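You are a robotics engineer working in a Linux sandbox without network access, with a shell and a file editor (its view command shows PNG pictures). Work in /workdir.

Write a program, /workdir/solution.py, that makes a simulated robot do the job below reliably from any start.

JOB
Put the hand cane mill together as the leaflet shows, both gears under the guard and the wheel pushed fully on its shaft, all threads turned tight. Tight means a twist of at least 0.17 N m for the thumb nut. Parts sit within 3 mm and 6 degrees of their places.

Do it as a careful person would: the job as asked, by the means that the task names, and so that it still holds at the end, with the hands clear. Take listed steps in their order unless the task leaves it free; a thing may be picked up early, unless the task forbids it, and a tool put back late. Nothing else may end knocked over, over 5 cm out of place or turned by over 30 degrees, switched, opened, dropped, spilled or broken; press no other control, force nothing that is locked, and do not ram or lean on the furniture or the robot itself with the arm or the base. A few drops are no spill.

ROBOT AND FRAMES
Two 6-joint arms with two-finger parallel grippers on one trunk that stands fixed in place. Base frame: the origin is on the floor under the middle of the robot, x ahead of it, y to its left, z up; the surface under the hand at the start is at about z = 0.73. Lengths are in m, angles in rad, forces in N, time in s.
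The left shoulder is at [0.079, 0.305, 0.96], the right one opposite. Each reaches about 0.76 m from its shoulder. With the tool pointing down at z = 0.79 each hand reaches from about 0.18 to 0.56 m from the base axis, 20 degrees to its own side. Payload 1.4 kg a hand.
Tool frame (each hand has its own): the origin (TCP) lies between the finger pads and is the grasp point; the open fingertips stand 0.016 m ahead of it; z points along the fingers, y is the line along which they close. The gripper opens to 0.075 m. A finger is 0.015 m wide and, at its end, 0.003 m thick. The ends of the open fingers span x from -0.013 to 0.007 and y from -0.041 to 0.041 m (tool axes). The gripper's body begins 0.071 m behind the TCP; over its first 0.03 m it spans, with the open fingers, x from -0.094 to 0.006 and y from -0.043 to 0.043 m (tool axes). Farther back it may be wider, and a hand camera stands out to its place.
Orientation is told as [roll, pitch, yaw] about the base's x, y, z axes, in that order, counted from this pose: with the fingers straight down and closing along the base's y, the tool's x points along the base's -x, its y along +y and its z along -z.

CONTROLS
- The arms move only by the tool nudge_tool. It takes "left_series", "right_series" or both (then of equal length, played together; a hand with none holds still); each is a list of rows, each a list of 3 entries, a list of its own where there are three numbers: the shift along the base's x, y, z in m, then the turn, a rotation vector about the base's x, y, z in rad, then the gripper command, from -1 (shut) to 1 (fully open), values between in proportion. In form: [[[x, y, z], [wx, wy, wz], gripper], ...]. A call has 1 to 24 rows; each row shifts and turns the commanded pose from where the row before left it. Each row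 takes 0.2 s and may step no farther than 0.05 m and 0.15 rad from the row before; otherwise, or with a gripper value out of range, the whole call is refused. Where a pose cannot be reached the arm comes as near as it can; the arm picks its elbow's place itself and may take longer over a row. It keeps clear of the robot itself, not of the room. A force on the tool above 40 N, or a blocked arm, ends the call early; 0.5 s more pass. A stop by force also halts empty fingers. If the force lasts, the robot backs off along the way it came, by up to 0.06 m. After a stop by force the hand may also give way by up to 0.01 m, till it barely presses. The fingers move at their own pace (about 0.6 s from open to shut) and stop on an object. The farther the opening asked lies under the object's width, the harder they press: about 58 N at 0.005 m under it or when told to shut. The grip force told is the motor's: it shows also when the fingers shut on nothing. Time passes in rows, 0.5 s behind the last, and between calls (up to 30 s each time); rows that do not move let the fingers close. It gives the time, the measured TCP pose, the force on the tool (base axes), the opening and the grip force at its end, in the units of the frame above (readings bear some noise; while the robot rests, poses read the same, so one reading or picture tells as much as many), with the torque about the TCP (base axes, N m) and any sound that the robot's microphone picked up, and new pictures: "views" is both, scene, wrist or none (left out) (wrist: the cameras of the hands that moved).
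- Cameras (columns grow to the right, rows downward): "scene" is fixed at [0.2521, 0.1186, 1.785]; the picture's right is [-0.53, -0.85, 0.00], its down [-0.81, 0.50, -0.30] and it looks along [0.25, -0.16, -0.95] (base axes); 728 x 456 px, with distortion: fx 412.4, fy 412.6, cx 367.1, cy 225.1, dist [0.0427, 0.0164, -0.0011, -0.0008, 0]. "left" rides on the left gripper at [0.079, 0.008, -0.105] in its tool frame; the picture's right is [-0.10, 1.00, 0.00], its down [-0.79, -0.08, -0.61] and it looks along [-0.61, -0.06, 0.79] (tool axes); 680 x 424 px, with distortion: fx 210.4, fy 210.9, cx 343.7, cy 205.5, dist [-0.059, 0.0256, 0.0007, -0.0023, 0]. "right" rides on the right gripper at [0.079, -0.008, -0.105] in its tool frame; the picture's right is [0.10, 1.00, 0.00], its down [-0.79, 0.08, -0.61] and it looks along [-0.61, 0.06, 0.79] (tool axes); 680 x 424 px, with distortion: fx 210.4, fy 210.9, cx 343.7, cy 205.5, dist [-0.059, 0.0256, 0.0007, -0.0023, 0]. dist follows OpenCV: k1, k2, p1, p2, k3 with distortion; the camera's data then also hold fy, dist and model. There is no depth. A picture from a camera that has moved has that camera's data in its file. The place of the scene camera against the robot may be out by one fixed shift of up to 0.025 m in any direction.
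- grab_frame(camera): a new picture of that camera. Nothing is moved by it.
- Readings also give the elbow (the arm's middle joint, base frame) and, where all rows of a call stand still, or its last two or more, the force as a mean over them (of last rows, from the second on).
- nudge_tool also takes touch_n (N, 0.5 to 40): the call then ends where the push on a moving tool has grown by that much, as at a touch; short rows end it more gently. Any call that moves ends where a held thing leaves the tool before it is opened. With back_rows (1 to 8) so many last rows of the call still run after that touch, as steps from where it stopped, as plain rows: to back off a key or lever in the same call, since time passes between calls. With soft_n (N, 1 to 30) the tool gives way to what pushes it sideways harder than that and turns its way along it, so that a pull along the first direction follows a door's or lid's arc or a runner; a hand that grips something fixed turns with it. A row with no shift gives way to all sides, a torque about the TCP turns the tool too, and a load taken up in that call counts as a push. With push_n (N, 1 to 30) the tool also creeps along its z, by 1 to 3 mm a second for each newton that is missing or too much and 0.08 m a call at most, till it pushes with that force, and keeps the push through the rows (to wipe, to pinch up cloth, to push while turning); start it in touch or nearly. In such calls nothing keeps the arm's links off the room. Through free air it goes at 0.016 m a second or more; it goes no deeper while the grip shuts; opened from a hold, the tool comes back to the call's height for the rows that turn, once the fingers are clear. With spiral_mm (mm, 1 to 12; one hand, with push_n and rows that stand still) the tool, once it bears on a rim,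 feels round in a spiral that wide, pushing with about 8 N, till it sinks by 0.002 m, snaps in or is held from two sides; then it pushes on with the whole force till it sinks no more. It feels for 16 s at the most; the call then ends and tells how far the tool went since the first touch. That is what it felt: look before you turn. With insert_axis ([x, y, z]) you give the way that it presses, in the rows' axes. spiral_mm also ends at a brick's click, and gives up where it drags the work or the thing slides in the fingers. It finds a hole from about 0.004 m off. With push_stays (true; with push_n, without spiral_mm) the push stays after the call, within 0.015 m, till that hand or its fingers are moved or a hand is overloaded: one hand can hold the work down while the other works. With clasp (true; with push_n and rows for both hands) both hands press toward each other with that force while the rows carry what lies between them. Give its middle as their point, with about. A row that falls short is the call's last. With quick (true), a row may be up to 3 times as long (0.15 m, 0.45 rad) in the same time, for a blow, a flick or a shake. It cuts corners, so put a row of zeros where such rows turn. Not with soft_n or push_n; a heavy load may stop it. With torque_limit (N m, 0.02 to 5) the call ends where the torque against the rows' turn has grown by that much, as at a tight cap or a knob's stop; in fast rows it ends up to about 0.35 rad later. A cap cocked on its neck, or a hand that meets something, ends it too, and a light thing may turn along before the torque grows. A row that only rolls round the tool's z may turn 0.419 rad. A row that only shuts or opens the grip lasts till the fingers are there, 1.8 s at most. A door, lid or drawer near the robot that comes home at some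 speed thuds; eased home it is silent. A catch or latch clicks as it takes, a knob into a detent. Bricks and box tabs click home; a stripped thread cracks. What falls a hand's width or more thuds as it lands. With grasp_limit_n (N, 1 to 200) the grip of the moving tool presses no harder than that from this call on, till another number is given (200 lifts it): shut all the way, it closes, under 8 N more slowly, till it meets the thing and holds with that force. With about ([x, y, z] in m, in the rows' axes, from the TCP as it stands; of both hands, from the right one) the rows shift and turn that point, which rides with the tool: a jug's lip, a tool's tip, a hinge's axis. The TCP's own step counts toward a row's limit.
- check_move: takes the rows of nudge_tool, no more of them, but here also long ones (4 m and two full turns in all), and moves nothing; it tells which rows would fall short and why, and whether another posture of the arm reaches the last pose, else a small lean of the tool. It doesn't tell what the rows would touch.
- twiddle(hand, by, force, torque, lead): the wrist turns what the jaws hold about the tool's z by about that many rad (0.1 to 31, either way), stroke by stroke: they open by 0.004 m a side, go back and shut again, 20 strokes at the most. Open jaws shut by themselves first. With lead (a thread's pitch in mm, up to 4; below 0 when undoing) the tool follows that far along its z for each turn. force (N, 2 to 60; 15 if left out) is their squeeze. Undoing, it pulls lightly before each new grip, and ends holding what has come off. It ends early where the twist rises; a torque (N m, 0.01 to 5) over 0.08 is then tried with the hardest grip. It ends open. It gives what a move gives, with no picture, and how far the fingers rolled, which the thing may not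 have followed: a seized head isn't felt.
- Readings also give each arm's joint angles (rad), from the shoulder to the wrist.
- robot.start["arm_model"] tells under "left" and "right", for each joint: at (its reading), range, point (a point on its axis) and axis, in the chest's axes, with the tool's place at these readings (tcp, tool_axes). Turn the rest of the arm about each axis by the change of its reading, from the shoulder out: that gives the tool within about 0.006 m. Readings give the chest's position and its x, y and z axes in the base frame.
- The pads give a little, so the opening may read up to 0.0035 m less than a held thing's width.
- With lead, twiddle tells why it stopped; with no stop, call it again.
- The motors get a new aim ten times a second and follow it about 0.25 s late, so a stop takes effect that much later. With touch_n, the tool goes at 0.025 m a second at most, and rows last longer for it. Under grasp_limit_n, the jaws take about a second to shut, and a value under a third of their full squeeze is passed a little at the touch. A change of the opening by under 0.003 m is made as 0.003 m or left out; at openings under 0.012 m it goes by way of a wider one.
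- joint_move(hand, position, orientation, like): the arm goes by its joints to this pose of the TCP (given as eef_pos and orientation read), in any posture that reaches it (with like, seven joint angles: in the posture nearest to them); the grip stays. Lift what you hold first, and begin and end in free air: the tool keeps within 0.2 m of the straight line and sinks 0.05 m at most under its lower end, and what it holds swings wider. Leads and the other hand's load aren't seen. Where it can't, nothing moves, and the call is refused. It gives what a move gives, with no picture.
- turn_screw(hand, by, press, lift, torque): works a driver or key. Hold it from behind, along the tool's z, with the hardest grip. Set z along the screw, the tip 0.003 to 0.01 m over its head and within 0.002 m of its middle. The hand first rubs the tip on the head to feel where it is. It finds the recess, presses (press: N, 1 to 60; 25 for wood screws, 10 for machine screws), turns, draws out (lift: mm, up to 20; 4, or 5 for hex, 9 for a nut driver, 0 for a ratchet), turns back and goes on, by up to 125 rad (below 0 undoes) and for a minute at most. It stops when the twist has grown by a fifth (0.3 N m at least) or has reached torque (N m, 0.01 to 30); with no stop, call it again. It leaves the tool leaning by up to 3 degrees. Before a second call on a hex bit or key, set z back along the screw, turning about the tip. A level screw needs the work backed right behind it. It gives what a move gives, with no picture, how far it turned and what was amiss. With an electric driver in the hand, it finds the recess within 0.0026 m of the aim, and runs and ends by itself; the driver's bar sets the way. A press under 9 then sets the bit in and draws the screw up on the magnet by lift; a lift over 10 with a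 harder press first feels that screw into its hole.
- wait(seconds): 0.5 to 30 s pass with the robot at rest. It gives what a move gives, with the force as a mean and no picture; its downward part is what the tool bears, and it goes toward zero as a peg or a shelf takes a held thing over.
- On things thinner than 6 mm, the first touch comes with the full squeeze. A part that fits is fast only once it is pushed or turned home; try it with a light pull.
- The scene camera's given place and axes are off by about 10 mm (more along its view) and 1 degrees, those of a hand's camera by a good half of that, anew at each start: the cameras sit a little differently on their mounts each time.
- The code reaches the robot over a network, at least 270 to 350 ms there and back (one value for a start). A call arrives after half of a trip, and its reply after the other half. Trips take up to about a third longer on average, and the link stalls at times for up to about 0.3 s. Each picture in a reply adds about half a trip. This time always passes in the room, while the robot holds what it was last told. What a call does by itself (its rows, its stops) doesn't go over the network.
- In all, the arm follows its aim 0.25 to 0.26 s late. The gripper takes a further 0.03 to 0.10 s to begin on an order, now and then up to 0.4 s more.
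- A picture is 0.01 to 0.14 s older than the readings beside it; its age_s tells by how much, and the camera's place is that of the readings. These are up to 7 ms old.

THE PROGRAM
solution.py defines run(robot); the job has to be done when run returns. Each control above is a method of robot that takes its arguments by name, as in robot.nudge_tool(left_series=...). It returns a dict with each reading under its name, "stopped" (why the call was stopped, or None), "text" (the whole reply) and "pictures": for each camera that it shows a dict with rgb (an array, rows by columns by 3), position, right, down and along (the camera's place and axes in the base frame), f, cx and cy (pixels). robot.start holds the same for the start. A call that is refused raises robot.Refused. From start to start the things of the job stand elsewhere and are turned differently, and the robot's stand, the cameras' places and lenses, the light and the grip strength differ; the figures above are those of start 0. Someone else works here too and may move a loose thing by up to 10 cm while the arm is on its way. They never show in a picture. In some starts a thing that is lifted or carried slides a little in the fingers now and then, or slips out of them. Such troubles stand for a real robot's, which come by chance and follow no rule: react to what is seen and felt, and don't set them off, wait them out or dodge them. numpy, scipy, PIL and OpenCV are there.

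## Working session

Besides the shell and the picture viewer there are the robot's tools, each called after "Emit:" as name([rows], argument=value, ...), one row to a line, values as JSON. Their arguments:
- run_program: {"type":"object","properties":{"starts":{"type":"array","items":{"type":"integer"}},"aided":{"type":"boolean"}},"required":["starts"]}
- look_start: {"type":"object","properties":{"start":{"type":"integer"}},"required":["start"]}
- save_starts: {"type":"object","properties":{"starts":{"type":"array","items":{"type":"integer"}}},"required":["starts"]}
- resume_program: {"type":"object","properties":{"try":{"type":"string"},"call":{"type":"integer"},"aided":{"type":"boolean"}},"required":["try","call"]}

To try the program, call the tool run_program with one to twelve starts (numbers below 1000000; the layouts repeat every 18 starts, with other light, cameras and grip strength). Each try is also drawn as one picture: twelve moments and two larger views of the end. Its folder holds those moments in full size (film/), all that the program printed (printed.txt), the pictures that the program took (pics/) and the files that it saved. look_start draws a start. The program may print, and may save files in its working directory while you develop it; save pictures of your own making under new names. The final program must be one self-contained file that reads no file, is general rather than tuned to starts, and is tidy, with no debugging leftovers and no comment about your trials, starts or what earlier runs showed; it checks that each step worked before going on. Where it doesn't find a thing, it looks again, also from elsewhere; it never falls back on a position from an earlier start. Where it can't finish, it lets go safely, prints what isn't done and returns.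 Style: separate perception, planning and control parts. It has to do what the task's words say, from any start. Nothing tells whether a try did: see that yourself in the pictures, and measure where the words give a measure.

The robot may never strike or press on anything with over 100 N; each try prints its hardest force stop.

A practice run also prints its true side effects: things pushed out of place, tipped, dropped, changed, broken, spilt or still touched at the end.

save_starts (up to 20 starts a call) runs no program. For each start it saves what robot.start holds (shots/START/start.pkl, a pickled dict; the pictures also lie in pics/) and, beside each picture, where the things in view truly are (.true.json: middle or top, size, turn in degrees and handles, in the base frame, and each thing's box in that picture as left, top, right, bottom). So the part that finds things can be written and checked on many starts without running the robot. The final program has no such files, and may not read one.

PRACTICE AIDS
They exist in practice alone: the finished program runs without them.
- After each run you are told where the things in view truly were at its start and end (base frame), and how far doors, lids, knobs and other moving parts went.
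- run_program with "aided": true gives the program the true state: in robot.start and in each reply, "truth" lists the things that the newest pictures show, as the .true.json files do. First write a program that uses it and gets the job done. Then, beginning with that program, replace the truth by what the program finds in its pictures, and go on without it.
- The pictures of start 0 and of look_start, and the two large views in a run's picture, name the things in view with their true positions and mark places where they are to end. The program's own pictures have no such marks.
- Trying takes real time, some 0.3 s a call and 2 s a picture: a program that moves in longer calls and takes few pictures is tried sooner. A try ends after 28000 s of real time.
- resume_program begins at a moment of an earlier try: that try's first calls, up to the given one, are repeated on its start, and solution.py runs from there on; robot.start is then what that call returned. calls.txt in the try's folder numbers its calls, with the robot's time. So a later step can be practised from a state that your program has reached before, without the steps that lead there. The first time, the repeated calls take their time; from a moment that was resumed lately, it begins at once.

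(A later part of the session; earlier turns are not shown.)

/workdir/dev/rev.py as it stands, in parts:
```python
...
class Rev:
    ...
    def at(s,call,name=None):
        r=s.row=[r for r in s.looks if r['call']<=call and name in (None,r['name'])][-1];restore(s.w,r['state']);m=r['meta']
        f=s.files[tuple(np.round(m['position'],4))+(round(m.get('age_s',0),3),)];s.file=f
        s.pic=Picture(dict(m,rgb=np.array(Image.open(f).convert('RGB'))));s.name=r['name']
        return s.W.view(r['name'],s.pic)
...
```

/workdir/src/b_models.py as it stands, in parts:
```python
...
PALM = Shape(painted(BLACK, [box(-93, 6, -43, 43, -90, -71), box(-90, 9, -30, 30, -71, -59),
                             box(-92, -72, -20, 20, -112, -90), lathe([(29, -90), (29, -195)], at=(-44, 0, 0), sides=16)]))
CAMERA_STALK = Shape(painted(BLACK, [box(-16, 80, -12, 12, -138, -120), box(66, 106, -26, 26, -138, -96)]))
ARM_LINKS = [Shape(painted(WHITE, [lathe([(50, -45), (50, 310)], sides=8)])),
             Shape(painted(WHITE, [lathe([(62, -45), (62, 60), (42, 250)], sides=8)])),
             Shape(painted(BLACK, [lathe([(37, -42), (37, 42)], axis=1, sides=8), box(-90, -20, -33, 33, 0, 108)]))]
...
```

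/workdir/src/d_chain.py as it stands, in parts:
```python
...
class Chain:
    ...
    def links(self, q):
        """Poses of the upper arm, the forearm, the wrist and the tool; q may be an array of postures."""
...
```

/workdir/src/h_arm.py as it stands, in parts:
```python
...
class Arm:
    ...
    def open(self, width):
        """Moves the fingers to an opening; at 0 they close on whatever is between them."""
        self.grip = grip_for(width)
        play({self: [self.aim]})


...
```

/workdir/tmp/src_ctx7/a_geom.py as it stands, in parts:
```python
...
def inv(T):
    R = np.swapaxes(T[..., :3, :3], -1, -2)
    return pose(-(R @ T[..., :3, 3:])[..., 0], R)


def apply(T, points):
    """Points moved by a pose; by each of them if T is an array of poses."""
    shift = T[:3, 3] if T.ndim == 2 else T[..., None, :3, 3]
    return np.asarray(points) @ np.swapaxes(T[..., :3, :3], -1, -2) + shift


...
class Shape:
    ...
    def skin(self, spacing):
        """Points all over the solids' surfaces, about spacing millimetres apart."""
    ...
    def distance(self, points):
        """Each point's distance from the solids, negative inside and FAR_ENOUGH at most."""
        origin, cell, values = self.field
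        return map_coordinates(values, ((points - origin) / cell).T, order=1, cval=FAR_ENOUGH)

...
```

```bash
cd /workdir && cat src/b_models.py; sed -n 1,140p runs/023_start19/log.txt | cut -c1-200
```

```text
# ======================================================================================
# Models of the kit, of the robot and of the job (millimetres)
# ======================================================================================
NONE, BLUE, BRASS, RED, YELLOW, BLACK, STEEL, WOOD, WHITE = range(9)
TRAY_FLOOR = 6 * MM
FRAME_BASE = 15.9 * MM
HALF_TURNS = {name: turns(axis, np.pi) for name, axis in zip('xyz', (X, Y, Z))}


def frame_shape():
    """The rollers lie along x, the wheel goes at +x, the guard at -x and the chute at -y."""
    base = np.vstack([box(-100 + i, 100 - i, -85 + i, 85 - i, 4.7 + j, 15.9 - j)
                      for i, j in ((0, 2), (0.15, 1.23), (0.59, 0.59), (1.23, 0.15), (2, 0))])
    side = [block(45.2, 61.1, 15.5, 33.1, 15.9, 137.2, 1.4, 4.4), block(45.2, 61.1, -33.1, -15.5, 15.9, 137.2, 1.4, 4.4),
            box(45.2, 61.1, -15.5, 15.5, 15.9, 42.1), box(-30.1, 30.1, 51.7, 55.8, 15.9, 21.9)]
    side += [np.array([[x, k * y, z] for x in (49.1, 57.2) for y, z in ((33.1, 15.9), (60, 15.9), (33.1, 85.2))])
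             for k in (1, -1)]
    rest = [box(-12.1, 12.1, -83.2, -59, 15.9, 34), block(-83.7, -64, -27.4, 27.4, 15.9, 29.4, 1.9, 6),
            box(-94.4, -90.9, -31, 31, 15.9, 26)]
    studs = [lathe([(3, 137.2), (3, 159)], at=(k * 53.1, k * 24, 0), sides=16) for k in (1, -1)]
    return Shape(painted(BLUE, [base] + side + [turned(v, np.pi) for v in side] + rest) + painted(STEEL, studs),
                 [box(-5.3, 5.3, -76.4, -65.8, 15.9, 34)])


def bearing_shape(height, grooves):
    h = height / 2
    solids = [box(-8.44, 8.44, -14.85, 14.85, -h, h), box(8.44, 11.28, -19.87, 19.87, -h, h),
              box(-11.28, -8.44, -19.87, 19.87, -h, h)]
    groove = lathe([(7.57, -11.28), (7.57, 11.28)], axis=0, at=(0, 0, h), arc=(np.pi, 2 * np.pi))
    return Shape(painted(BRASS, solids), [groove, turned(groove, np.pi, X)][:grooves])


def roller_shape(long):
    steel = [lathe([(22.7, -40), (22.7, 40)], axis=0, sides=32), lathe([(6.95, -68.5), (6.95, -40)], axis=0),
             lathe([(6.95, 40), (6.95, 68)], axis=0)]
    if long:
        steel.append(lathe([(7, 68), (7, 92), (5, 95)], axis=0, sides=6))
    return Shape(painted(STEEL, steel) + [(lathe([(24.5, -77.7), (24.5, -68.5)], axis=0, sides=32), BLACK)])


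def plate_shape():
    return Shape(painted(BLUE, [box(-63.1, 63.1, -33, 33, 0, 7.8), box(-23.3, 23.3, -5.45, 5.45, 7.8, 22.2)]),
                 [lathe([(3.7, 0), (3.7, 7.8)], at=(k * 53.1, k * 24, 0), sides=16) for k in (1, -1)])


def nut_shape():
    return Shape(painted(RED, [lathe([(7.9, 0), (7.9, 11)]), lathe([(12.35, 11), (12.35, 26.3)])]),
                 [lathe([(3.1, 0), (3.1, 26.3)], sides=16)])


def guard_shape():
    walls = [box(-11, -8, -31, 31, 0, 129), box(-8, 11, -31, -28, 0, 129), box(-8, 11, 28, 31, 0, 129),
             box(-8, 11, -28, 28, 126, 129)]
    return Shape(painted(YELLOW, walls) + [(lathe([(5.8, 129), (5.8, 143.6)], at=(-2.4, 0, 0)), BLACK)])


def chute_shape():
    return Shape(painted(STEEL, [box(-5, 5, -5, 5, 0, 60.5), box(-17.6, 17.6, -22, 40, 60.5, 62.7),
                                 box(-17.6, -15.6, -22, 40, 62.7, 78), box(15.6, 17.6, -22, 40, 62.7, 78)]))


def wheel_shape():
    a = np.arange(16) * np.pi / 8
    section = np.c_[56.2 + 5.85 * np.cos(a), 0 * a, 5.85 + 5.85 * np.sin(a)]
    rim = [turned(np.vstack([section, turned(section, 10 * DEG)]), i * 10 * DEG) for i in range(36)]
    spokes = [turned(lathe([(4, 10.5), (4, 56.2)], axis=0, at=(0, 0, 5.85), sides=16), i * 60 * DEG) for i in range(6)]
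    handle = lathe([(7.7, 10.3), (9, 51.7), (6, 58.1)], at=(52.1, 0, 0))
    return Shape(painted(RED, rim + spokes + [lathe([(12.5, 0), (12.5, 24)])]) + [(handle, WOOD)],
                 [lathe([(7.1, 0), (7.1, 24)], sides=6)])


def tray_shape(roller_x, stands):
    wood, cuts = [], []
    for x in (roller_x - 53.1, roller_x + 53.1):
        wood += [box(x - 4.8, x + 4.8, -49, -21, 6, 29), box(x - 4.8, x + 4.8, -49, -43, 29, 37.7),
                 box(x - 4.8, x + 4.8, -27, -21, 29, 37.7)]
    if stands:
        wood += [box(85.5, 110.5, -52.7, -27.7, 6, 21.7), box(66.8, 82.5, 68.6, 123.4, 6, 17.8),
                 box(54, 56.7, 64.2, 127.8, 6, 15.8)]
        cuts = [box(92.5, 103.5, -45.7, -34.7, 6, 21.7)]
    return Shape(painted(WHITE, basin(150, 165.1, 11.2, 4, 6, 13.1)) + painted(WOOD, wood), cuts, step=2.5)


Grip = namedtuple('Grip', 'centre axis width cost')


def grips(xs, ys, zs, axis, width, cost=0.0):
    """Places where the fingers can close along axis, on a grid of centres."""
    return [Grip(np.array(c, float) * MM, axis, width * MM, cost) for c in itertools.product(xs, ys, zs)]


def round_grips(centres, spin, width, cost=0.0):
    """Places where the fingers can close on a round body from any side."""
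    across = X if spin[0] == 0 else Y
    return [Grip(np.array(c, float) * MM, turns(spin, a) @ across, width * MM, cost)
            for c in centres for a in np.arange(0, 180, 15) * DEG]


class Kind:
    """What is known of one kind of thing: its shape, mass, grips, symmetries and the sides it can lie on."""

    def __init__(self, name, shape, mass=0.0, grips=(), twins=(), spin=None, beds=(), odd_beds=()):
        self.name, self.shape, self.mass, self.grips, self.spin = name, shape, mass, grips, spin
        self.twins = pose(R=np.array([np.eye(3)] + [HALF_TURNS[axis] for axis in twins]))
        if spin is not None:
            self.twins = pose(R=turns(spin, np.arange(24) * 15 * DEG))
        self.beds = [self._lying_on(down) for down in beds]
        self.every_bed = self.beds + [self._lying_on(down) for down in odd_beds]
        self.paint = shape.paints[0]

    def _lying_on(self, down):
        """The pose on the plane z = 0, with the middle over the origin, on the face that looks most nearly down."""
        faces = ConvexHull(self.shape.vertices).equations
        face = faces[np.argmax(faces[:, :3] @ np.asarray(down, float))]
        R = aligning(face[:3], -Z)
        return pose(np.r_[-(R @ self.shape.middle)[:2], -face[3]], R)


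def bearing_kind(name, height, grooves, twins, beds):
    levels = np.linspace(5 - height / 2, height / 2 - 5, 3 if height < 30 else 5)
    places = (grips([0], [0], levels, X, 22.6) + grips([0], [-9, 9], levels, X, 22.6, 0.3)
              + grips([0], [0], levels, Y, 39.7, 1.5) + grips([0], [-11, 11], [0], Z, height, 1.0))
    return Kind(name, bearing_shape(height, grooves), height * 0.005, places, twins, beds=beds)


def roller_kind(name, long):
    places = round_grips([(0, 0, 0), (-7, 0, 0)], X, 45) + round_grips([(7, 0, 0), (-14, 0, 0)], X, 45, 0.5)
    return Kind(name, roller_shape(long), 0.5, places, spin=X, odd_beds=[(0.02, 0, -1)])


FRAME = Kind('frame', frame_shape(), 2.2, odd_beds=[-Z], grips=(
    grips([-53.1, 53.1], [-24.3, 24.3], [112], X, 16) + grips([-53.1, 53.1], [-24.3, 24.3], [112], Y, 17.6)))
HALF = bearing_kind('half bearing', 23.6, 1, 'z', [-Z, Z, X, Y])
DOUBLE = bearing_kind('double bearing', 45.7, 2, 'xyz', [-Z, X, Y])
SHORT = roller_kind('short roller', False)
LONG = roller_kind('long roller', True)
PAN = Kind('juice pan', Shape(painted(STEEL, basin(42.2, 49.5, 8, 1.3, 2.5, 19.4, 3.3))), 0.1, twins='z', beds=[-Z, Z],
           grips=grips([-41.3, 41.3], [-32, -16, 0, 16, 32], [12, 15], X, 2) + grips([0], [-48.6, 48.6], [12, 15], Y, 2))
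PLATE = Kind('top plate', plate_shape(), 0.6, twins='z', beds=[-Z], odd_beds=[(0, 0.46, 0.89)], grips=(
    grips([-8, 0, 8], [0], [18.5, 20, 21.5], Y, 10.9) + grips([-20, 0, 20], [0], [6], Y, 66, 1.0)))
NUT = Kind('thumb nut', nut_shape(), 0.01, spin=Z, beds=[-Z, Z], odd_beds=[(1, 0, -0.4)], grips=(
    round_grips([(0, 0, 18)], Z, 24.7) + grips([0], [0], [13], Z, 26.3, 1.0)))
GUARD = Kind('gear guard', guard_shape(), 0.1, beds=[-Z, -X, X, Y, -Y], grips=(
    round_grips([(-2.4, 0, 137.5), (-2.4, 0, 140)], Z, 11.6) + grips([0], [0], [70, 100, 120], Y, 62, 0.3)
    + grips([0], [-26, 26], [70, 100, 122], X, 22, 0.6)))
CHUTE = Kind('feed chute', chute_shape(), 0.05, beds=[(0, 1, -0.58), (0, -1, -0.28), (1, 0, -0.21), (-1, 0, -0.21)],
             odd_beds=[Z, X, -X], grips=(
    grips([0], [-14, 0, 12, 26], [69, 75], X, 35.2) + grips([-16.6, 16.6], [-14, 0], [74], X, 2, 0.7)
    + grips([0], [0], [32, 44], X, 10, 0.7) + grips([0], [0], [32, 44], Y, 10, 0.7)
    + grips([-14, 14], [-12, 9, 30], [69.2], Z, 17.5, 0.7) + grips([-12, 12], [9], [66], Y, 62, 1.2)))
WHEEL = Kind('hand wheel', wheel_shape(), 0.25, beds=[-Z], odd_beds=[(-0.4, 0, 0.9)], grips=(
    round_grips([(0, 0, 18), (0, 0, 20.5)], Z, 25) + round_grips([(52.1, 0, 45)], Z, 17.6, 2.5)))
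LEFT_TRAY = Kind('left tray', tray_shape(-40.2, True), odd_beds=[-Z])
RIGHT_TRAY = Kind('right tray', tray_shape(-15, False), odd_beds=[-Z])

# The trays' compartments: where the parts are looked for first.
KIT = {LEFT_TRAY: [(HALF, mm_pose(100, -113.5, 17.9)), (DOUBLE, mm_pose(35, -113.5, 28.9)),
                   (HALF, mm_pose(-30, -113.5, 17.9, HALF_TURNS['x'])), (NUT, mm_pose(-95, -113.5, 6)),
                   (SHORT, mm_pose(-40.2, -35, 36.3)), (PAN, mm_pose(-65, 80, 6)), (GUARD, mm_pose(71, 96, 6)),
                   (CHUTE, mm_pose(98, -40.2, 6))],
       RIGHT_TRAY: [(HALF, mm_pose(-100, -113.5, 17.9)), (DOUBLE, mm_pose(-35, -113.5, 28.9)),
                    (HALF, mm_pose(30, -113.5, 17.9, HALF_TURNS['x'])), (NUT, mm_pose(94.5, -113.5, 6)),
                    (LONG, mm_pose(-15, -35, 36.3, turns(X, 22 * DEG))),
                    (PLATE, mm_pose(84, 80, 6, turns(Z, 90 * DEG))), (WHEEL, mm_pose(-58, 85, 6, turns(Z, 150 * DEG)))]}

# The hand, in the tool's frame. A finger is given by its sections: z, front x, back x, inner y, outer y.
FINGER_SECTIONS = [(8.6, 9.2, -1.9, -1.2, 1.3), (-16.1, 8.6, -24.8, -0.6, 6.0), (-39.1, 8.9, -43.5, 0, 16.0),
                   (-52.4, 8.6, -66.4, 0, 21.3), (-58.1, 9.1, -88.5, 0, 22.5), (-64.8, 9.1, -88.5, 0, 22.5)]
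PAD = np.array([0, 0, 6]) * MM
FINGERTIP = np.array([2, 0, 15]) * MM
EYE = np.array([79, 0, -105]) * MM
FULL_OPENING = 0.075


def finger_shape(side, sections):
    rings = [box(back, front, side * inner, side * outer, z, z)[::2] for z, front, back, inner, outer in sections]
    return Shape(painted(BLACK, [np.vstack(pair) for pair in zip(rings, rings[1:])]))


FINGERS = [finger_shape(side, FINGER_SECTIONS) for side in (1, -1)]
FINGER_BLADES = [finger_shape(side, FINGER_SECTIONS[:4]) for side in (1, -1)]
FINGER_HULLS = [finger_shape(side, [(15, 7, -3, 0, 3), (8.6, 9.2, -10.4, 0, 3.3)]
                             + [(z, front, max(1.16 * z - 20.4, -88.5), 0, outer) for z, front, _, _, outer in FINGER_SECTIONS[1:]])
                for side in (1, -1)]
PALM = Shape(painted(BLACK, [box(-93, 6, -43, 43, -90, -71), box(-90, 9, -30, 30, -71, -59),
                             box(-92, -72, -20, 20, -112, -90), lathe([(29, -90), (29, -195)], at=(-44, 0, 0), sides=16)]))
CAMERA_STALK = Shape(painted(BLACK, [box(-16, 80, -12, 12, -138, -120), box(66, 106, -26, 26, -138, -96)]))
ARM_LINKS = [Shape(painted(WHITE, [lathe([(50, -45), (50, 310)], sides=8)])),
             Shape(painted(WHITE, [lathe([(62, -45), (62, 60), (42, 250)], sides=8)])),
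             Shape(painted(BLACK, [lathe([(37, -42), (37, 42)], axis=1, sides=8), box(-90, -20, -33, 33, 0, 108)]))]
TRUNK = Shape(painted(BLACK, [box(0, 178, -560, 560, 790, 912)]
                      + [lathe([(85, 912), (85, 990)], at=(60, y, 0), sides=8) for y in (-305, 305)]))
MAST = Shape(painted(BLACK, [box(-60, 70, -60, 60, 912, 1400)]))


def hand_solids(tool, opening, fingers=FINGERS):
    return [(shape, tool @ pose(Y * side * opening / 2)) for shape, side in zip(fingers, (1, -1))] + [(PALM, tool)]


# The leaflet: each part's seat in the frame. A part comes in by way of lead, meets the seat's mouth depth before it is
# home, and is let go at one of the offsets in release (the first is best), as the fingers do not fit everywhere.
# The hand may lean by lean degrees at most. A nut stands proud of its seat until it is screwed down.
Seat = namedtuple('Seat', 'kind pose lead depth release lean proud', defaults=[[(0, 0, 0)], 180, 0])
UP_SIDE_DOWN = HALF_TURNS['x']
ON_SHAFT = mm_pose(68, 0, 0, np.c_[Y, Z, X]) @ pose(R=turns(Z, np.arange(6) * 60 * DEG))
THREAD_PITCH, NUT_TORQUE = 1.0, 0.28
SLIDES = [(0, 0, 0), (0, 0, 6), (0, 0, 12), (0, 0, 18)]
LEAFLET = [Seat(PAN, mm_pose(0, 0, 15.9), [(0, 105, 24), (0, 92, 12), (0, 45, 11)], 0, [(0, 22, 8), (0, 34, 8)]),
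           Seat(HALF, mm_pose(53.1, 0, 53.9), [(0, 0, 112)], 95.1, SLIDES, lean=52),
           Seat(HALF, mm_pose(-53.1, 0, 53.9), [(0, 0, 112)], 95.1, SLIDES, lean=52),
           Seat(SHORT, mm_pose(0, 0, 65.5), [(0, 0, 105)], 22, [(0, 0, 0), (0, 0, 4), (0, 0, 8)]),
           Seat(DOUBLE, mm_pose(53.1, 0, 88.8), [(0, 0, 88)], 71.2, SLIDES[:2], lean=52),
           Seat(DOUBLE, mm_pose(-53.1, 0, 88.8), [(0, 0, 88)], 71.2, SLIDES[:2], lean=52),
           Seat(LONG, mm_pose(0, 0, 111.5), [(0, 0, 60)], 22),
           Seat(HALF, mm_pose(53.1, 0, 123.7, UP_SIDE_DOWN), [(0, 0, 42)], 25.3, [(0, 0, 12), (0, 0, 15)]),
           Seat(HALF, mm_pose(-53.1, 0, 123.7, UP_SIDE_DOWN), [(0, 0, 42)], 25.3, [(0, 0, 12), (0, 0, 15)]),
           Seat(PLATE, mm_pose(0, 0, 137.2), [(0, 0, 38)], 21.8),
           Seat(NUT, mm_pose(53.1, 24, 145), [(0, 0, 30)], 14, lean=2, proud=6),
           Seat(NUT, mm_pose(-53.1, -24, 145), [(0, 0, 30)], 14, lean=2, proud=6),
           Seat(CHUTE, mm_pose(0, -71.1, 15.9), [(0, -22, 32), (0, 0, 24)], 18.1, [(0, 0, 0), (0, 0, 7)]),
           Seat(GUARD, mm_pose(-77.8, 0, 15.9), [(-34, 0, 22), (0, 0, 19)], 13.5),
           Seat(WHEEL, mm_pose(68, 0, 111.5, turns(Y, 90 * DEG)), [(42, 0, 0)], 27)]
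0  survey
0   look scene rig2:74/356 lef1:65/339 fra0:68/340 lon15:62/100 gea9:62/69 sho7:66/79 top16:81/96 han17:69/197 jui8:63/91 dou12:45/41 dou4:67/37 hal11:49/29 hal13:50/31 hal3:62/35 hal5:67/28
0   look left lef1:61/263 fra0:48/338 rig2:69/246 sho7:69/74 jui8:67/61 lon15:62/95 dou4:57/29 han17:66/125 top16:68/83 hal5:51/36 hal3:26/40 hal11:69/55
0   look right rig2:70/253 fra0:64/403 lef1:69/190 lon15:38/44 top16:65/62 gea9:62/143 dou12:60/53 jui8:60/67 hal13:49/20 hal11:62/43 hal3:71/44
0   inspect [ 542.  -305.6  730. ] 0.26
1     > l 8 p [276.1 428.6 970. ] lag [-0.  -0.5  0.6] [ 0.1 -0.4  0.6] F [2.5 1.2 0.4] w 74.9
2     > r 19 p [ 465.6 -241.8  969.1] lag [ 1.7 -1.2  2. ] [-0.3 -0.2  0.2] F [3.4 1.9 1.9] w 74.9
3    look right rig2:77/445 fra0:58/76 lef1:57/55 lon15:67/143 han17:71/254 top16:78/132 gea9:52/140 dou12:51/44 hal13:43/42 hal11:56/45 thu14:83/27
3   inspect [ 542.  -305.6  730. ] 0.17
4     > r 7 p [ 508.1 -307.2  898.7] lag [ 1.5  1.5 -1.8] [ 0.4  0.2 -0.4] F [ 0.  -0.5  0.1] w 74.9
5    look right rig2:79/425 lon15:64/185 fra0:59/62 top16:73/156 han17:71/264 dou12:58/79 hal13:56/75 hal11:44/21 thu14:77/44
5   inspect [ 549.6 -144.5  730. ] 0.24
6     > r 8 p [ 479.8 -203.2  951.5] lag [1.  0.8 1. ] [ 0.5 -0.3 -0.2] F [ 1.4  0.3 -0.5] w 74.9
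7    look right fra0:60/384 rig2:79/423 lef1:57/91 lon15:66/109 han17:75/241 dou12:54/92 hal11:68/67 jui8:42/26 hal3:57/26
7   inspect [544.1 346.7 730. ] 0.26
8     > r 21 p [ 270.8 -440.1  969.8] lag [-1.5 -0.3  0.1] [-0.2 -0.  -0.3] F [ 1.3 -0.3 -1. ] w 74.9
9     > l 10 p [445.  347.4 969.9] lag [ 1.8 -0.8  1.2] [-0.2 -0.4  0.2] F [-3.1 -0.1 -1.3] w 74.9
10    look left lef1:70/399 sho7:66/126 gea9:53/82 fra0:72/363 jui8:66/91 dou4:43/94 hal5:63/69 thu6:84/31 hal3:48/50
10   inspect [544.1 346.7 730. ] 0.17
11     > l 8 p [479.8 346.6 888.7] lag [ 0.6  0.1 -1.1] [-0.3 -0.   0.3] F [-0.7 -0.3  0.7] w 74.9
12    look left lef1:75/384 sho7:69/133 gea9:53/154 jui8:61/122 dou4:62/120 hal5:68/84 thu6:81/37
12   inspect [551.2 185.5 729.9] 0.24
13     > l 7 p [451.4 270.6 929.9] lag [-0.4 -1.   1.3] [-0.5 -0.2 -0.3] F [ 2.5  0.8 -0.6] w 74.9
14    look left lef1:68/395 fra0:67/412 sho7:66/59 gea9:51/88 jui8:67/60 dou4:56/102 hal3:41/72 hal5:72/74 thu6:80/39
14   _turn_frame_right
14  TRUTH  F[0.559, 0.022]-63.0
14  CHECKPOINT survey call 14 t 69 cpu 19
14  place_frame
14   get_free
14   locate feed_chute10
14    search feed_chute10  [521.3 245.8 750. ] 0.33
14     -> fit 0.64/78[524.6 246.5 774.1] fit 0.46/153[356.3 542.7 735.6] fit 0.46/116[451.3 535.  738.4]
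14    inspect [524.6 246.5 774.1] 0.1445
15      > l 5 p [461.7 297.3 895.3] lag [ 2.6 -0.2  0.1] [-0.1 -0.6 -0.4] F [-2.5 -1.1  1. ] w 74.9
16     look left lef1:64/405 sho7:58/71 gea9:46/64 jui8:64/83 fra0:72/352 dou4:64/96 hal3:46/99 hal5:66/86 thu6:81/43
16    search feed_chute10  [524.6 246.5 774.1] 0.12
16     -> fit 0.69/112[524.9 246.5 774.1] fit 0.55/74[571.3 247.1 760.5] fit 0.53/70[576.2 241.9 746.6]
16    adopt feed_chute10 fit 0.69/112
16    inspect [524.9 246.5 774.1] 0.0917 
17      > l 11 p [521.7 264.4 864.5] lag [ 0.2 -0.7 -0.4] [0.3 0.2 0.4] F [-4.  -0.6  0.1] w 74.9
18     look left lef1:77/261 gea9:55/252 fee10:71/155 sho7:66/73 jui8:52/55 dou4:56/45 hal3:60/85 hal5:63/23
18    search feed_chute10  [524.9 244.9 775.9] 0.025
18     -> fit 0.70/158[524.7 244.7 776.9] fit 0.55/90[533.8 255.5 780.2] fit 0.45/77[521.8 219.9 774.8]
18    adopt feed_chute10 fit 0.70/158
18   carry_frame 
19     > l 14 p [278.8 428.5 969.7] lag [-2.1  0.1 -0.4] [ 0.1  0.2 -0.3] F [1.8 0.  0.3] w 74.9
19    close_on frame0 left w16 g[-53.1  21.3 117.2] z[  0  50 -87] to [345.  90. 730.]
20      > l 1 p [278.8 428.2 969.6] lag [-2.1  0.5 -0.3] [-0.1  0.1 -0.1] F [1.1 1.3 1.6] w 36.9
21      > l 22 p [554.2  78.  896.5] lag [ 0.4  0.9 -1.4] [ 0.1 -0.2  0.4] F [-2.6  2.6 -0.5] w 36.9
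22     look left *fra0:67/431 lef1:65/317 gea9:38/164 fee10:63/157 sho7:58/129 jui8:64/107 rig2:55/164 dou4:70/81 hal5:78/35 hal3:68/41
23      > l 5 p [553.1  80.3 869.6] lag [ 1.5 -1.4  1.3] [-0.4 -0.3  0.2] F [ 3.7 -2.   0.3] w 36.9
24     look left *fra0:66/440 lef1:66/321 gea9:39/171 fee10:67/146 sho7:55/133 jui8:70/87 dou4:71/87 rig2:51/142 hal3:73/64 hal5:74/26
25      > l 5 p [554.4  79.2 852. ] lag [ 0.  -0.4 -2.9] [-0.2  0.1  0.2] F [ 0.1 -0.4  0.2] w 36.9
26     look left *fra0:66/427 lef1:67/315 gea9:37/178 fee10:66/150 sho7:56/133 jui8:70/76 dou4:71/74 rig2:56/127 hal3:71/71
27      > l 5 p [553.7  79.8 847.3] lag [ 0.7 -1.1 -0.2] [-0.2 -0.3 -0.1] F [-0.8  0.7  0.4] w 36.9
28      > l 5 p [553.8  78.4 845.4] lag [0.6 0.3 1.7] [-0.1 -0.1 -0. ] F [ 2.7 -1.1 -0.4] w 36.9
29      > l 5 p [555.4  77.6 849. ] lag [-1.   1.1 -2. ] [ 0.1  0.2 -0.1] F [0.4 0.7 1.2] w 36.9
30      > l 1 p [554.5  78.8 845.6] lag [ 0.8 -1.   3.2] [ 0.1 -0.1 -0. ] F [-1.8  0.9  1. ] w 16.0
30    close_on frame0 right w16 g[ 53.1 -29.8 114.4] z[  0  91 -41] to [345.  90. 730.]
31      > r 1 p [ 269.5 -439.7  969.5] lag [-0.8 -0.2  0. ] [-0.2 -0.  -0. ] F [ 0.9 -0.7  0.1] w 36.9
33      > r 25 p [555.9 -38.3 891.2] lag [ 0.8 -0.6  1.1] [ 0.1 -0.2 -0.1] F [-1.8 -1.1  0.5] w 36.9
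34     look right *fra0:72/306 lef1:68/184 fee10:73/156 sho7:61/76 jui8:45/41
35      > r 6 p [558.5 -39.1 892.4] lag [-1.1  0.9 -0.1] [ 0.4 -0.2  0.1] F [ 0.2  0.5 -0.3] w 36.9
36      > r 6 p [558.  -38.2 868.9] lag [-0.7  0.1 -1. ] [0.2 0.2 0. ] F [-0.3 -1.1  1.5] w 36.9
37     look right *fra0:73/302 lef1:69/170 fee10:67/154 sho7:62/83 jui8:61/53
38      > r 5 p [557.1 -38.8 846.8] lag [ 0.3  0.7 -0.5] [-0.   0.1  0.1] F [-0.5  0.2  0.9] w 36.9
39     look right *fra0:74/315 lef1:69/153 sho7:63/97 fee10:76/142 jui8:61/40 rig2:58/112
40      > r 5 p [556.7 -38.5 843.7] lag [0.6 0.3 0.5] [ 0. -0.  0.] F [-2.5 -1.2  0.6] w 36.9
41      > r 1 p [556.5 -37.6 844.6] lag [ 0.4 -0.7 -0.7] [-0.2  0.2 -0. ] F [ 0.  -0.7  0. ] w 16.0
41    _lift_along  
42      > l 9 p [554.1  78.7 851.5] lag [0.6 0.4 6. ] [ 0.3 -0.4 -0.3] F [  6.4  -3.4 -12.3] w 16.0
42      > r 9 p [556.4 -37.2 852.5] lag [-0.  -0.2  4.1] [-0.3 -0.1 -0. ] F [ -0.2   0.5 -12.9] w 16.0
43      > l 1 p [554.   78.8 853.3] lag [0.7 0.3 4.2] [ 0.4 -0.4 -0.3] F [ -0.5   1.2 -13.8] w 16.0
43      > r 1 p [555.7 -36.6 854.7] lag [ 0.7 -0.6  1.9] [-0.  -0.2  0.1] F [  0.2  -0.2 -14. ] w 16.0
44      > l 1 p [553.6  78.  854.3] lag [1.1 1.1 3.2] [ 0.4 -0.4 -0.2] F [  0.4   0.  -14.2] w 16.0
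44      > r 1 p [555.9 -37.2 855.2] lag [ 0.5 -0.1  1.4] [ 0.  -0.3  0. ] F [  1.6   1.  -12.2] w 16.0
45      > l 9 p [489.9  79.  856. ] lag [0.9 1.1 1.5] [ 0.7 -0.1 -0.2] F [  4.   -5.  -13.8] w 16.0
45      > r 9 p [492.  -37.  856.2] lag [0.6 0.4 0.5] [-0.1 -0.2 -0. ] F [  3.3   4.  -12.4] w 16.0
46      > l 13 p [390.6  86.4 857.6] lag [-0.9  1.9 -0.2] [0.9 0.1 0.3] F [  0.9  -2.5 -13.3] w 16.0
46      > r 13 p [411.7 -26.3 856.8] lag [-0.7  0.1 -0.1] [-0.2  0.   0.4] F [  0.8   2.7 -10.6] w 16.0
47      > l 12 p [320.8 137.7 859.1] lag [-1.9  3.6 -1.6] [0.8 0.3 0.1] F [  2.6  -3.9 -11.4] w 16.0
47      > r 12 p [366.1  33.1 859.7] lag [-2.   0.9 -3. ] [-0.2  0.2  0.2] F [ -2.4  -0.8 -10. ] w 16.0
47    _lower 
48      > l 6 p [320.2 137.4 848.2] lag [ 0.9  1.4 -2.5] [ 0.4  0.1 -0.3] F [-0.3 -2.1 -7.5] w 16.0
48      > r 6 p [366.6  32.4 848.2] lag [-0.5 -1.  -3.4] [-0.6  0.2  0.2] F [ 0.2  0.2 -5.6] w 16.0
49      > l 15 p [320.5 136.5 846.2] lag [ 0.7  2.2 -0.5] [ 0.4 -0.1  0.1] F [ 2.6 -3.3  4.8] w 16.0
49      > r 15 p [366.6  32.8 845.4] lag [-0.2 -1.7 -0.5] [-0.8 -0.2  0.2] F [ 0.4  0.  -1.7] w 16.0
50     > l 1 p [320.2 137.  845.5] lag [1.  1.7 0.2] [ 0.2 -0.3  0.1] F [-0.9  0.9 -0.1] w 23.2
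50     > r 1 p [366.2  32.7 844.9] lag [ 0.2 -1.6  0. ] [-0.7 -0.3  0.1] F [-0.7 -0.4 -1.2] w 22.8
50    withdraw right
51      > r 1 p [367.3  32.3 844.9] lag [-0.9 -1.2  0. ] [-0.5 -0.4  0.2] F [-0.5  0.  -0.7] w 36.9
52      > r 7 p [343.2   5.6 860. ] lag [-1.  -0.6  0.8] [0.  0.  0.2] F [ 1.1  1.  -0.3] w 36.9
53    look right *fra0:72/340 lef1:65/168 gea9:56/87 sho7:69/41 fee10:68/29 dou4:67/44 hal3:57/48 hal5:54/20
53    withdraw left
54      > l 1 p [319.9 138.  844.7] lag [1.4 0.6 1.1] [-0.2 -0.3  0. ] F [-0.6  1.8 -0.6] w 36.9
55      > l 7 p [320.3 137.2 891.4] lag [-0.  -0.3  2.1] [-0.3 -0.1  0.1] F [ 0.5  0.2 -1. ] w 36.9
56    look left *fra0:67/432 lef1:58/317 sho7:57/50 fee10:57/30 jui8:70/46 dou4:57/66 hal5:66/38 thu6:61/20
56   get_free
56  TRUTH  F[0.346, 0.088]-41.0
56  CHECKPOINT 0 call 56 t 185 cpu 38
56  install juice pan
56   get_free
56   fetch juice_pan8 juice pan 
56    route L 2.9
56    pick juice_pan8 left w2 g[  1.9 -48.6  20.7] z[-31   0 -95] seat 
57      > r 23 p [ 272. -436.  969.] lag [-1.5 -0.4  2.8] [0.1 0.2 0. ] F [ 0.9  0.4 -0.3] w 36.9
57     close_on juice_pan8 left w2 g[  1.9 -48.6  20.7] z[-31   0 -95] seat
58       > l 1 p [320.2 139.3 891.2] lag [-0.3 -0.   1.3] [-0.2  0.1  0.1] F [ 0.8 -1.6  0.6] w 27.0
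59       > l 20 p [575.7 412.2 821.6] lag [-0.1 -0.2 -1.4] [-0.3  0.2 -0.4] F [ 1.2 -0.3  0.4] w 27.0
60      look left lef1:78/403 sho7:59/219 hal5:74/163 thu6:78/54 *jui8:73/280
61       > l 6 p [574.5 411.3 787.1] lag [ 1.1  0.6 -0.1] [-0.  -0.  -0.1] F [0.8 0.5 0.4] w 27.0
62      look left lef1:76/350 sho7:60/229 hal5:76/177 thu6:80/64 *jui8:73/316
63       > l 6 p [576.4 411.6 758.9] lag [-0.8  0.1 -0.8] [0.1 0.2 0. ] F [-5.2  0.5  0.3] w 27.0
64      look left lef1:76/281 sho7:54/210 hal5:74/148 thu6:81/69 *jui8:70/332
65       > l 5 p [576.3 412.2 757.2] lag [-0.7 -0.6 -1. ] [ 0.1 -0.1 -0.1] F [-0.6 -0.7  0.6] w 27.0
66       > l 5 p [574.9 411.  755.6] lag [0.8 0.6 0.5] [ 0.1 -0.2  0.1] F [3.8 0.9 3.6] w 27.0
67       > l 5 p [577.1 412.  756.9] lag [-1.5 -0.4 -0.8] [ 0.1  0.  -0. ] F [-2.1  0.8  0.7] w 27.0
68       > l 1 p [576.7 412.1 756.9] lag [-0.2 -0.3 -0.3] [ 0.  -0.1  0.1] F [0.6 0.6 2. ] w 2.3
69      > l 6 p [575.4 411.7 766.6] lag [1.2 0.4 3.6] [-0.1 -0.   0. ] F [-1.2  0.1 -1.4] w 2.3
70      > l 6 p [574.4 411.7 794.1] lag [2.2 0.4 2.8] [-0.2 -0.3 -0.1] F [-0.3  0.3 -2.2] w 2.3
71     look left lef1:73/278 sho7:59/230 hal5:78/177 thu6:79/57 *jui8:75/310
71   get_free
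71   deliver left juice pan 
71    insert left juice pan 
72     MOVED juice pan [622. 414. 782.] [409. 196. 874.] tilt 3
73     MOVED juice pan [409. 196. 874.] [416. 171. 779.] tilt 2
73      > l 30 p [446.2 206.  791.2] lag [ 0.5 -1.3 -0.5] [-0.2  0.2 -0.4] F [ 2.3 -0.1 -0.6] w 2.3
74     look left fra0:75/316 lef1:68/340 rig2:73/61 fee10:69/187 gea9:50/238 dou4:78/125 hal3:72/148 lon15:60/42 sho7:63/116 *jui8:74/312
75      > l 5 p [446.8 205.1 792. ] lag [ 0.1 -1.3 -0.8] [-0.4  0.4 -0.2] F [0.6 1.3 1.1] w 2.3
76      > l 5 p [446.9 204.7 791.5] lag [ 0.  -0.9 -0.3] [-0.2 -0.1 -0.1] F [ 0.1 -0.2  0.1] w 2.3
76     _thread left  [  0. 105.  24.] [ 0. 92. 12.]
77       > l 5 p [446.8 203.8 790.8] lag [0.1 0.1 0.4] [ 0.1 -0.1  0.3] F [-0.7 -0.1  0.2] w 2.3
78      look left fra0:73/309 lef1:70/335 rig2:75/62 fee10:66/190 gea9:52/250 dou4:76/111 hal3:74/154 lon15:59/44 sho7:63/109 *jui8:74/312
79       > l 5 p [442.1 198.1 784.3] lag [0.6 0.8 0.9] [0.3 0.  0.2] F [ 1.3  0.2 -0.9] w 2.3
80       > l 5 p [438.4 193.2 779.9] lag [-0.   0.8 -0.7] [0.3 0.2 0.3] F [1.1 0.6 0.3] w 2.3
80     _thread left  [ 0. 92. 12.] [ 0. 45. 11.]
81       > l 5 p [438.  193.3 778.4] lag [0.4 0.7 0.9] [0.2 0.  0.1] F [ 1.9  0.3 -1. ] w 2.3
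82       > l 5 p [438.6 193.8 779.1] lag [-0.2  0.2  0.2] [ 0.3 -0.1  0.2] F [ 2.1  0.  -0.6] w 2.3
83      look left fra0:74/298 lef1:70/316 rig2:72/39 fee10:69/194 gea9:64/218 dou4:62/129 hal3:72/165 lon15:53/22 dou12:55/21 sho7:69/90 *jui8:78/312
84       > l 5 p [432.  186.7 777.3] lag [0.3 0.  1.9] [-0.   0.1  0.1] F [ 1.9 -1.  -2.3] w 2.3
```

```bash
cd /workdir && sed -n 140,230p runs/023_start19/log.txt | cut -c1-190
```

```text
84       > l 5 p [432.  186.7 777.3] lag [0.3 0.  1.9] [-0.   0.1  0.1] F [ 1.9 -1.  -2.3] w 2.3
85       > l 5 p [426.5 180.3 778.8] lag [-0.4 -0.7  0.1] [-0.1  0.1  0. ] F [ 2.3 -0.6 -2.2] w 2.3
86       > l 5 p [419.4 172.5 777.5] lag [ 0.6 -0.1  1.1] [-0.1  0.2  0. ] F [ 1.3  0.5 -0.6] w 2.3
87       > l 5 p [413.7 165.  777.2] lag [0.1 0.4 1.2] [-0.1  0.2  0.2] F [ 1.7 -0.3 -1.3] w 2.3
88       > l 5 p [408.1 158.8 777.5] lag [-0.5 -0.5  0.8] [-0.3 -0.1 -0.1] F [ 2.   0.5 -2.1] w 2.3
89      > l 5 p [408.4 158.2 780.2] lag [-1.   0.2 -1.8] [-0.2  0.2 -0.1] F [-0.1  0.6  0.7] w 2.3
90      > l 5 p [407.  158.1 777.7] lag [0.4 0.3 0.7] [ 0.  0. -0.] F [-0.9  0.7  0.1] w 2.3
91      > l 3 p [400.3 151.  774.3] lag [-0.  -0.8  1.1] [-0.   0.1  0.1] F [0.6 0.9 0.4] w 2.3
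92     look left fra0:67/244 rig2:59/71 lef1:72/333 fee10:69/181 hal3:73/135 gea9:57/163 dou4:74/56 *jui8:72/186
92     let_go left frame0 [   0.    0. 1000.]
93       > l 2 p [400.8 151.9 773.4] lag [-0.1 -0.1  0.7] [ 0.   0.2 -0. ] F [ 2.6 -0.1  3.9] w 2.3
93      withdraw left [   0.    0. 1000.]
94        > l 1 p [400.7 151.6 773.4] lag [-0.   0.2  0.7] [-0.1  0.2  0. ] F [ 1.5 -1.2  1.4] w 19.4
95        > l 7 p [400.4 152.3 811.3] lag [ 0.4 -0.3  2.1] [0.  0.1 0.1] F [ 0.7 -0.1 -0.3] w 19.4
95   get_free
95   finish juice_pan8 juice pan
95    examine juice_pan8 juice pan
96     look left fra0:60/322 lef1:72/357 rig2:57/98 fee10:67/162 gea9:61/196 lon15:67/34 hal3:73/123 dou4:71/83 *jui8:72/205
96    OFF [-1.9 36.6  6.9] 2.7
96    push juice_pan8 0.03659 [-1.9 85.6 35.5] [   -0. -1000.    -0.] [1000.    0.    0.] 0.04
97      > l 1 p [400.  151.9 810.9] lag [ 0.3 -0.2  2.1] [ 0.1 -0.  -0.1] F [ 0.9  0.1 -1.5] w 40.3
98      > l 16 p [415.8 169.5 819.3] lag [ 0.2  0.2 -1.1] [-0.3  0.3  0.4] F [-2.9  1.  -0.6] w 40.3
99     look left lef1:72/178 fra0:64/320 jui8:74/356 sho7:38/30 dou4:38/28 hal3:64/34 hal5:65/51 thu6:79/37
100      > l 5 p [412.  166.8 796.6] lag [-0.4 -1.5 -1.7] [-0.3  0.3  0.3] F [-0.3  0.5  1.2] w 40.3
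101     look left lef1:69/176 fra0:64/294 jui8:73/409 sho7:36/63 dou4:23/33L hal3:72/32 hal5:74/45 thu6:82/44
102      > l 3 p [409.  162.  784.7] lag [-0.1 -0.  -5.2] [0.2 0.1 0.4] F [-1.3 -1.1  6.8] w 40.3
103      > l 5 p [408.3 161.5 784.4] lag [ 0.7  0.5 -4.9] [ 0.4 -0.1  0.4] F [-4.7 -1.7  8.2] w 40.3
104      > l 5 p [408.2 160.6 783.3] lag [ 0.8  1.4 -3.8] [ 0.1 -0.4  0.3] F [-3.8 -0.1 12.6] w 40.3
105      > l 5 p [408.  160.5 783. ] lag [ 1.   1.4 -3.5] [ 0.6 -0.4  0. ] F [-5.  -2.1 17.4] w 40.3
106      > l 5 p [407.3 160.1 782. ] lag [ 1.7  1.8 -2.5] [ 0.6 -0.3  0.1] F [-6.8 -1.4 22.8] w 40.3
107      > l 7 p [402.9 155.8 776.9] lag [-6.2 -6.8  5.3] [-1.9  1.6 -0.1] F [-3.5  1.7 18.2] w 39.9
108     look left lef1:56/180 fra0:59/251 sho7:45/60 hal5:71/47 thu6:77/45 *jui8:72/479
109     MOVED feed chute [521. 242. 776.] [525. 244. 775.] tilt 6
109      > l 8 p [411.6 167.2 816. ] lag [ 0.3 -0.5  1.4] [-0.  -0.2 -0.3] F [ 0.7 -0.1 -0.8] w 40.3
109    examine juice_pan8 juice pan
110     look left lef1:68/175 fra0:62/315 sho7:36/23 hal3:73/36 hal5:64/42 thu6:81/35 *jui8:71/355
110    OFF [-0.9 29.   4.7] 5.4
110    push juice_pan8 0.02999 [-0.9 78.  33.3] [   -0. -1000.    -0.] [1000.    0.    0.] 0.04
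111      > l 1 p [410.8 166.3 815. ] lag [ 0.2 -0.5  1.3] [-0.  -0.2 -0.3] F [ 1.8 -0.8 -0.2] w 40.3
112      > l 2 p [409.8 161.1 816.3] lag [-0.1  0.5 -0.3] [-0.4 -0.1 -0.2] F [-2.8 -0.1  0.3] w 40.3
113     look left lef1:76/184 fra0:64/340 jui8:74/331 sho7:44/68 hal3:69/30 hal5:68/43 thu6:83/44
114      > l 6 p [407.4 159.5 795.4] lag [-0.3 -0.9 -3.1] [-0.2 -0.  -0. ] F [-0.3  0.1  3.3] w 40.3
115     look left lef1:76/219 fra0:65/317 jui8:72/417 sho7:55/51 hal5:71/51 thu6:81/46
116      > l 3 p [403.6 156.1 790.5] lag [  1.6   0.1 -13.9] [ 0.5 -0.1  0. ] F [-5.5  1.5 23.1] w 39.9
117      > l 5 p [398.1 156.1 791.3] lag [  7.1   0.2 -14.6] [ 0.5 -1.8 -0.1] F [-5.9  1.3 22.7] w 39.9
118      > l 6 p [395.1 155.7 786.6] lag [10.1  0.6 -9.7] [ 0.4 -3.1 -0.1] F [-8.3  0.7 32.4] w 39.5
119     !! nudge_tool stopped in row 5 (left hand): the force on the tool passed its limit at 40 N (the readings are from after the stop); the commanded pose is now the measured one [] 
119      > l 5 p [394.1 155.5 794. ] lag [-0. -0. -0.] [-0.  0.  0.] F [-2.9  1.2 16.5] w 40.3
119     TROUBLE push a move ended early (stopped in row 5 (left hand): the force on the tool passed its limit at 40 N (the readings are from after the stop); the commanded pose is now the me
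119    TROUBLE finish a move ended early (stopped in row 5 (left hand): the force on the tool passed its limit at 40 N (the readings are from after the stop); the commanded pose is now the m
119   recover 
119   get_free
120     > l 2 p [394.6 155.5 793.8] lag [-0.5 -0.   0.2] [-0.   0.2  0.1] F [-2.1  1.1 16.2] w 40.3
121     > l 3 p [395.  155.8 795.1] lag [-0.4 -0.3  4.5] [-0.1  0.1 -0. ] F [-1.3  0.9 10.3] w 40.3
122     > l 3 p [395.6 156.8 796.5] lag [-1.  -1.3  8.9] [-0.4  0.   0.1] F [1.5 0.4 3.2] w 40.3
123    MOVED feed chute [520. 242. 776.] [526. 246. 774.] tilt 5
123     > l 3 p [395.6 156.9 800.4] lag [-1.1 -1.4 10.9] [-0.4  0.  -0. ] F [-0.4 -0.9 -0.1] w 40.3
124    look left *fra0:63/326 lef1:70/212 jui8:72/359 sho7:56/35 hal5:67/34 thu6:80/47
124   locate double_bearing4
124    search double_bearing4  [436.1 303.6 750. ] 0.33
124     -> fit 0.20/103[401.3 567.7 744.6] fit 0.19/94[406.4 565.2 745.3] fit 0.19/92[414.8 569.9 744.2]
124    inspect [436.1 303.6 750. ] 0.1117
125      > l 1 p [395.6 156.7 800.7] lag [-1.3 -0.8 10.2] [-0.4  0.2  0.1] F [-1.  -0.6 -0.5] w 74.9
126      > l 11 p [439.5 323.9 849.2] lag [-0.1  0.6 10.5] [ 0.  -0.1  0.4] F [ 2.4  0.4 -0.6] w 74.9
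127     look left lef1:71/323 sho7:63/89 fee10:67/176 gea9:63/205 hal3:58/82 hal5:67/64 thu6:80/33
127    search double_bearing4  [436.1 303.6 750. ] 0.12
127     -> fit 0.62/88[436.1 306.  759.3] fit 0.68/64[436.1 303.6 760.8] fit 0.61/85[436.  305.9 759.8]
127    adopt double_bearing4 fit 0.62/88
127    inspect [436.1 306.  759.3] 0.07939 
128      > l 10 p [404.2 362.9 795.7] lag [-0.7 -0.5  9.2] [-0.4 -0.5 -0.1] F [-0.3  0.6  0.1] w 74.9
129     look left lef1:67/279 sho7:69/53 gea9:54/187 fee10:60/149 dou4:63/146 hal5:67/75 hal3:72/100
129    search double_bearing4  [436.3 303.9 758.7] 0.025
129     -> fit 0.68/145[436.6 303.6 758.4] fit 0.68/130[436.9 303.5 758.2] fit 0.59/151[436.8 303.5 758.1]
129    adopt double_bearing4 fit 0.68/145
129   finish juice_pan8 juice pan
129    examine juice_pan8 juice pan
130     look left lef1:67/276 sho7:68/54 gea9:55/187 fee10:60/147 dou4:67/129 hal5:64/75 hal3:72/101
130     inspect [364.3 109.4 760.3] 0.08  
131       > l 15 p [386.7 147.4 819.4] lag [-0.6 -0.3  8. ] [ 0.1  0.5 -0.4] F [ 0.5 -0.1 -0.1] w 74.9
132      look left fra0:66/418 rig2:69/296 lef1:55/209 lon15:53/150 dou4:56/147 han17:62/202 top16:74/108 hal5:74/121 dou12:73/120 hal11:64/56 hal13:68/49 sho7:63/61 thu14:72/38 *jui8:73/205
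132    OFF [-0.9 28.4  4.5] 4.3
132    push juice_pan8 0.0284 [-0.9 77.4 33.1] [   -0. -1000.    -0.] [1000.    0.    0.] 0.04
133      > l 1 p [387.5 147.6 819.4] lag [-0.9 -0.   8. ] [ 0.   0.2 -0.2] F [-3.4  0.4  0.7] w 39.9
134      > l 7 p [415.  166.3 806.1] lag [-1.   0.1  7.9] [0.1 0.4 0.5] F [0.4 0.4 0.5] w 39.9
135     look left lef1:78/188 fra0:68/337 jui8:73/367 sho7:45/68 dou4:36/39 hal3:68/30 hal5:69/59 thu6:82/44
136     MOVED feed chute [526. 246. 774.] [524. 242. 775.] tilt 7
136      > l 6 p [408.5 158.9 792.7] lag [ 0.1  1.3 -1.3] [ 0.7 -0.   0.7] F [-2.8  0.5 18.6] w 39.9
137     look left lef1:71/236 fra0:63/313 jui8:73/422 sho7:64/42 dou4:42/34 hal5:69/55 thu6:81/48
138      > l 3 p [399.6 156.2 786.7] lag [  5.2  -0.1 -10. ] [ 0.4 -1.8  0.3] F [-6.4  2.8 31.8] w 39.5
139      > l 5 p [396.9 156.1 786.9] lag [  7.9  -0.  -10.1] [ 0.3 -2.4  0.3] F [-6.9  1.7 31.7] w 39.1
140     !! nudge_tool stopped in row 5 (left hand): the force on the tool passed its limit at 41 N (the readings are from after the stop); the commanded pose is now the measured one [] 
```

```bash
cd /workdir && cat > tmp/c19.py <<'E'
exec(open('/workdir/dev/rev.py').read())
R=Rev('023_start19')
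for call in (99,101,108,113,115,135,137):
    R.at(call);W=R.W;t=W.tools['left'];ch=W.bodies[10]
    T=t.pose
    print(call,'tool',T[:3,3]*1e3,'z',T[:3,2],'x',T[:3,0])
    for nm,shape,P in [('stalk',CAMERA_STALK,T),('palm',PALM,T)]+[(f'link{k}',s,P) for k,(s,P) in enumerate(zip(ARM_LINKS,t.chain.links(t.posture)))]:
        pts=apply(ch.pose,ch.kind.shape.skin(2))
        d=shape.distance(apply(inv(P),pts));k=d.argmin()
        if d[k]<.03: print('   ',nm,'%.1f'%(d[k]*1e3),'at tool',apply(inv(T),pts[k])*1e3,'chute local',apply(inv(ch.pose),pts[k])*1e3)
E
python tmp/c19.py; ls runs/023_start19/film | head -20
```

```text
99 tool [416.4  169.59 819.05] z [-0.16 -0.19 -0.97] x [-0.65 -0.72  0.25]
    stalk 24.0 at tool [-137.28  -14.67   50.36] chute local [-5. -5.  0.]
    palm 24.0 at tool [-137.28  -14.67   50.36] chute local [-5. -5.  0.]
    link0 24.0 at tool [-137.28  -14.67   50.36] chute local [-5. -5.  0.]
    link1 24.0 at tool [-137.28  -14.67   50.36] chute local [-5. -5.  0.]
    link2 24.0 at tool [-137.28  -14.67   50.36] chute local [-5. -5.  0.]
101 tool [411.9  167.33 796.57] z [-0.17 -0.19 -0.97] x [-0.64 -0.73  0.25]
    stalk 24.0 at tool [-136.21  -17.96   26.69] chute local [-5. -5. -0.]
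    palm 15.5 at tool [-92.99 -24.55 -43.82] chute local [ 17.6 -22.   78. ]
    link0 24.0 at tool [-136.21  -17.96   26.69] chute local [-5. -5. -0.]
    link1 24.0 at tool [-136.21  -17.96   26.69] chute local [-5. -5. -0.]
    link2 24.0 at tool [-136.21  -17.96   26.69] chute local [-5. -5. -0.]
108 tool [402.91 156.11 778.36] z [-0.15 -0.17 -0.97] x [-0.64 -0.74  0.23]
    stalk 24.0 at tool [-144.99  -18.09    9.11] chute local [-5. -5.  0.]
    palm 13.3 at tool [-103.47  -24.51  -62.44] chute local [ 17.6 -22.   78. ]
    link0 24.0 at tool [-144.99  -18.09    9.11] chute local [-5. -5.  0.]
    link1 24.0 at tool [-144.99  -18.09    9.11] chute local [-5. -5.  0.]
    link2 24.0 at tool [-144.99  -18.09    9.11] chute local [-5. -5.  0.]
113 tool [409.41 161.11 816.68] z [-0.23 -0.25 -0.94] x [-0.61 -0.71  0.34]
    stalk 24.0 at tool [-150.6   -16.87   31.04] chute local [-5. -5. -0.]
    palm 24.0 at tool [-150.6   -16.87   31.04] chute local [-5. -5. -0.]
    link0 24.0 at tool [-150.6   -16.87   31.04] chute local [-5. -5. -0.]
    link1 24.0 at tool [-150.6   -16.87   31.04] chute local [-5. -5. -0.]
    link2 24.0 at tool [-150.6   -16.87   31.04] chute local [-5. -5. -0.]
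115 tool [407.65 160.02 795.34] z [-0.23 -0.25 -0.94] x [-0.62 -0.71  0.34]
    stalk 24.0 at tool [-145.2   -16.86   10.43] chute local [-5. -5.  0.]
    palm 6.6 at tool [-95.76 -23.29 -55.89] chute local [ 17.6 -22.   78. ]
    link0 24.0 at tool [-145.2   -16.86   10.43] chute local [-5. -5.  0.]
    link1 24.0 at tool [-145.2   -16.86   10.43] chute local [-5. -5.  0.]
    link2 24.0 at tool [-145.2   -16.86   10.43] chute local [-5. -5.  0.]
135 tool [414.85 166.73 806.3 ] z [-0.22 -0.26 -0.94] x [-0.63 -0.7   0.34]
    stalk 24.0 at tool [-140.35  -13.9    23.89] chute local [-5. -5.  0.]
    palm 16.4 at tool [-92.23 -20.02 -42.78] chute local [ 15.6 -22.   78. ]
    link0 24.0 at tool [-140.35  -13.9    23.89] chute local [-5. -5.  0.]
    link1 24.0 at tool [-140.35  -13.9    23.89] chute local [-5. -5.  0.]
    link2 24.0 at tool [-140.35  -13.9    23.89] chute local [-5. -5.  0.]
137 tool [407.64 158.79 794.3 ] z [-0.23 -0.27 -0.93] x [-0.62 -0.7   0.36]
    stalk 24.0 at tool [-146.52  -13.76    6.53] chute local [-5. -5.  0.]
    palm 6.0 at tool [-96.   -21.26 -58.86] chute local [ 17.6 -22.   78. ]
    link0 24.0 at tool [-146.52  -13.76    6.53] chute local [-5. -5.  0.]
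    link1 24.0 at tool [-146.52  -13.76    6.53] chute local [-5. -5.  0.]
    link2 24.0 at tool [-146.52  -13.76    6.53] chute local [-5. -5.  0.]
00_0s.png
01_66s.png
02_156s.png
03_250s.png
04_484s.png
05_751s.png
06_1034s.png
07_1274s.png
08_1883s.png
09_2361s.png
10_3075s.png
11_3225s.png
```

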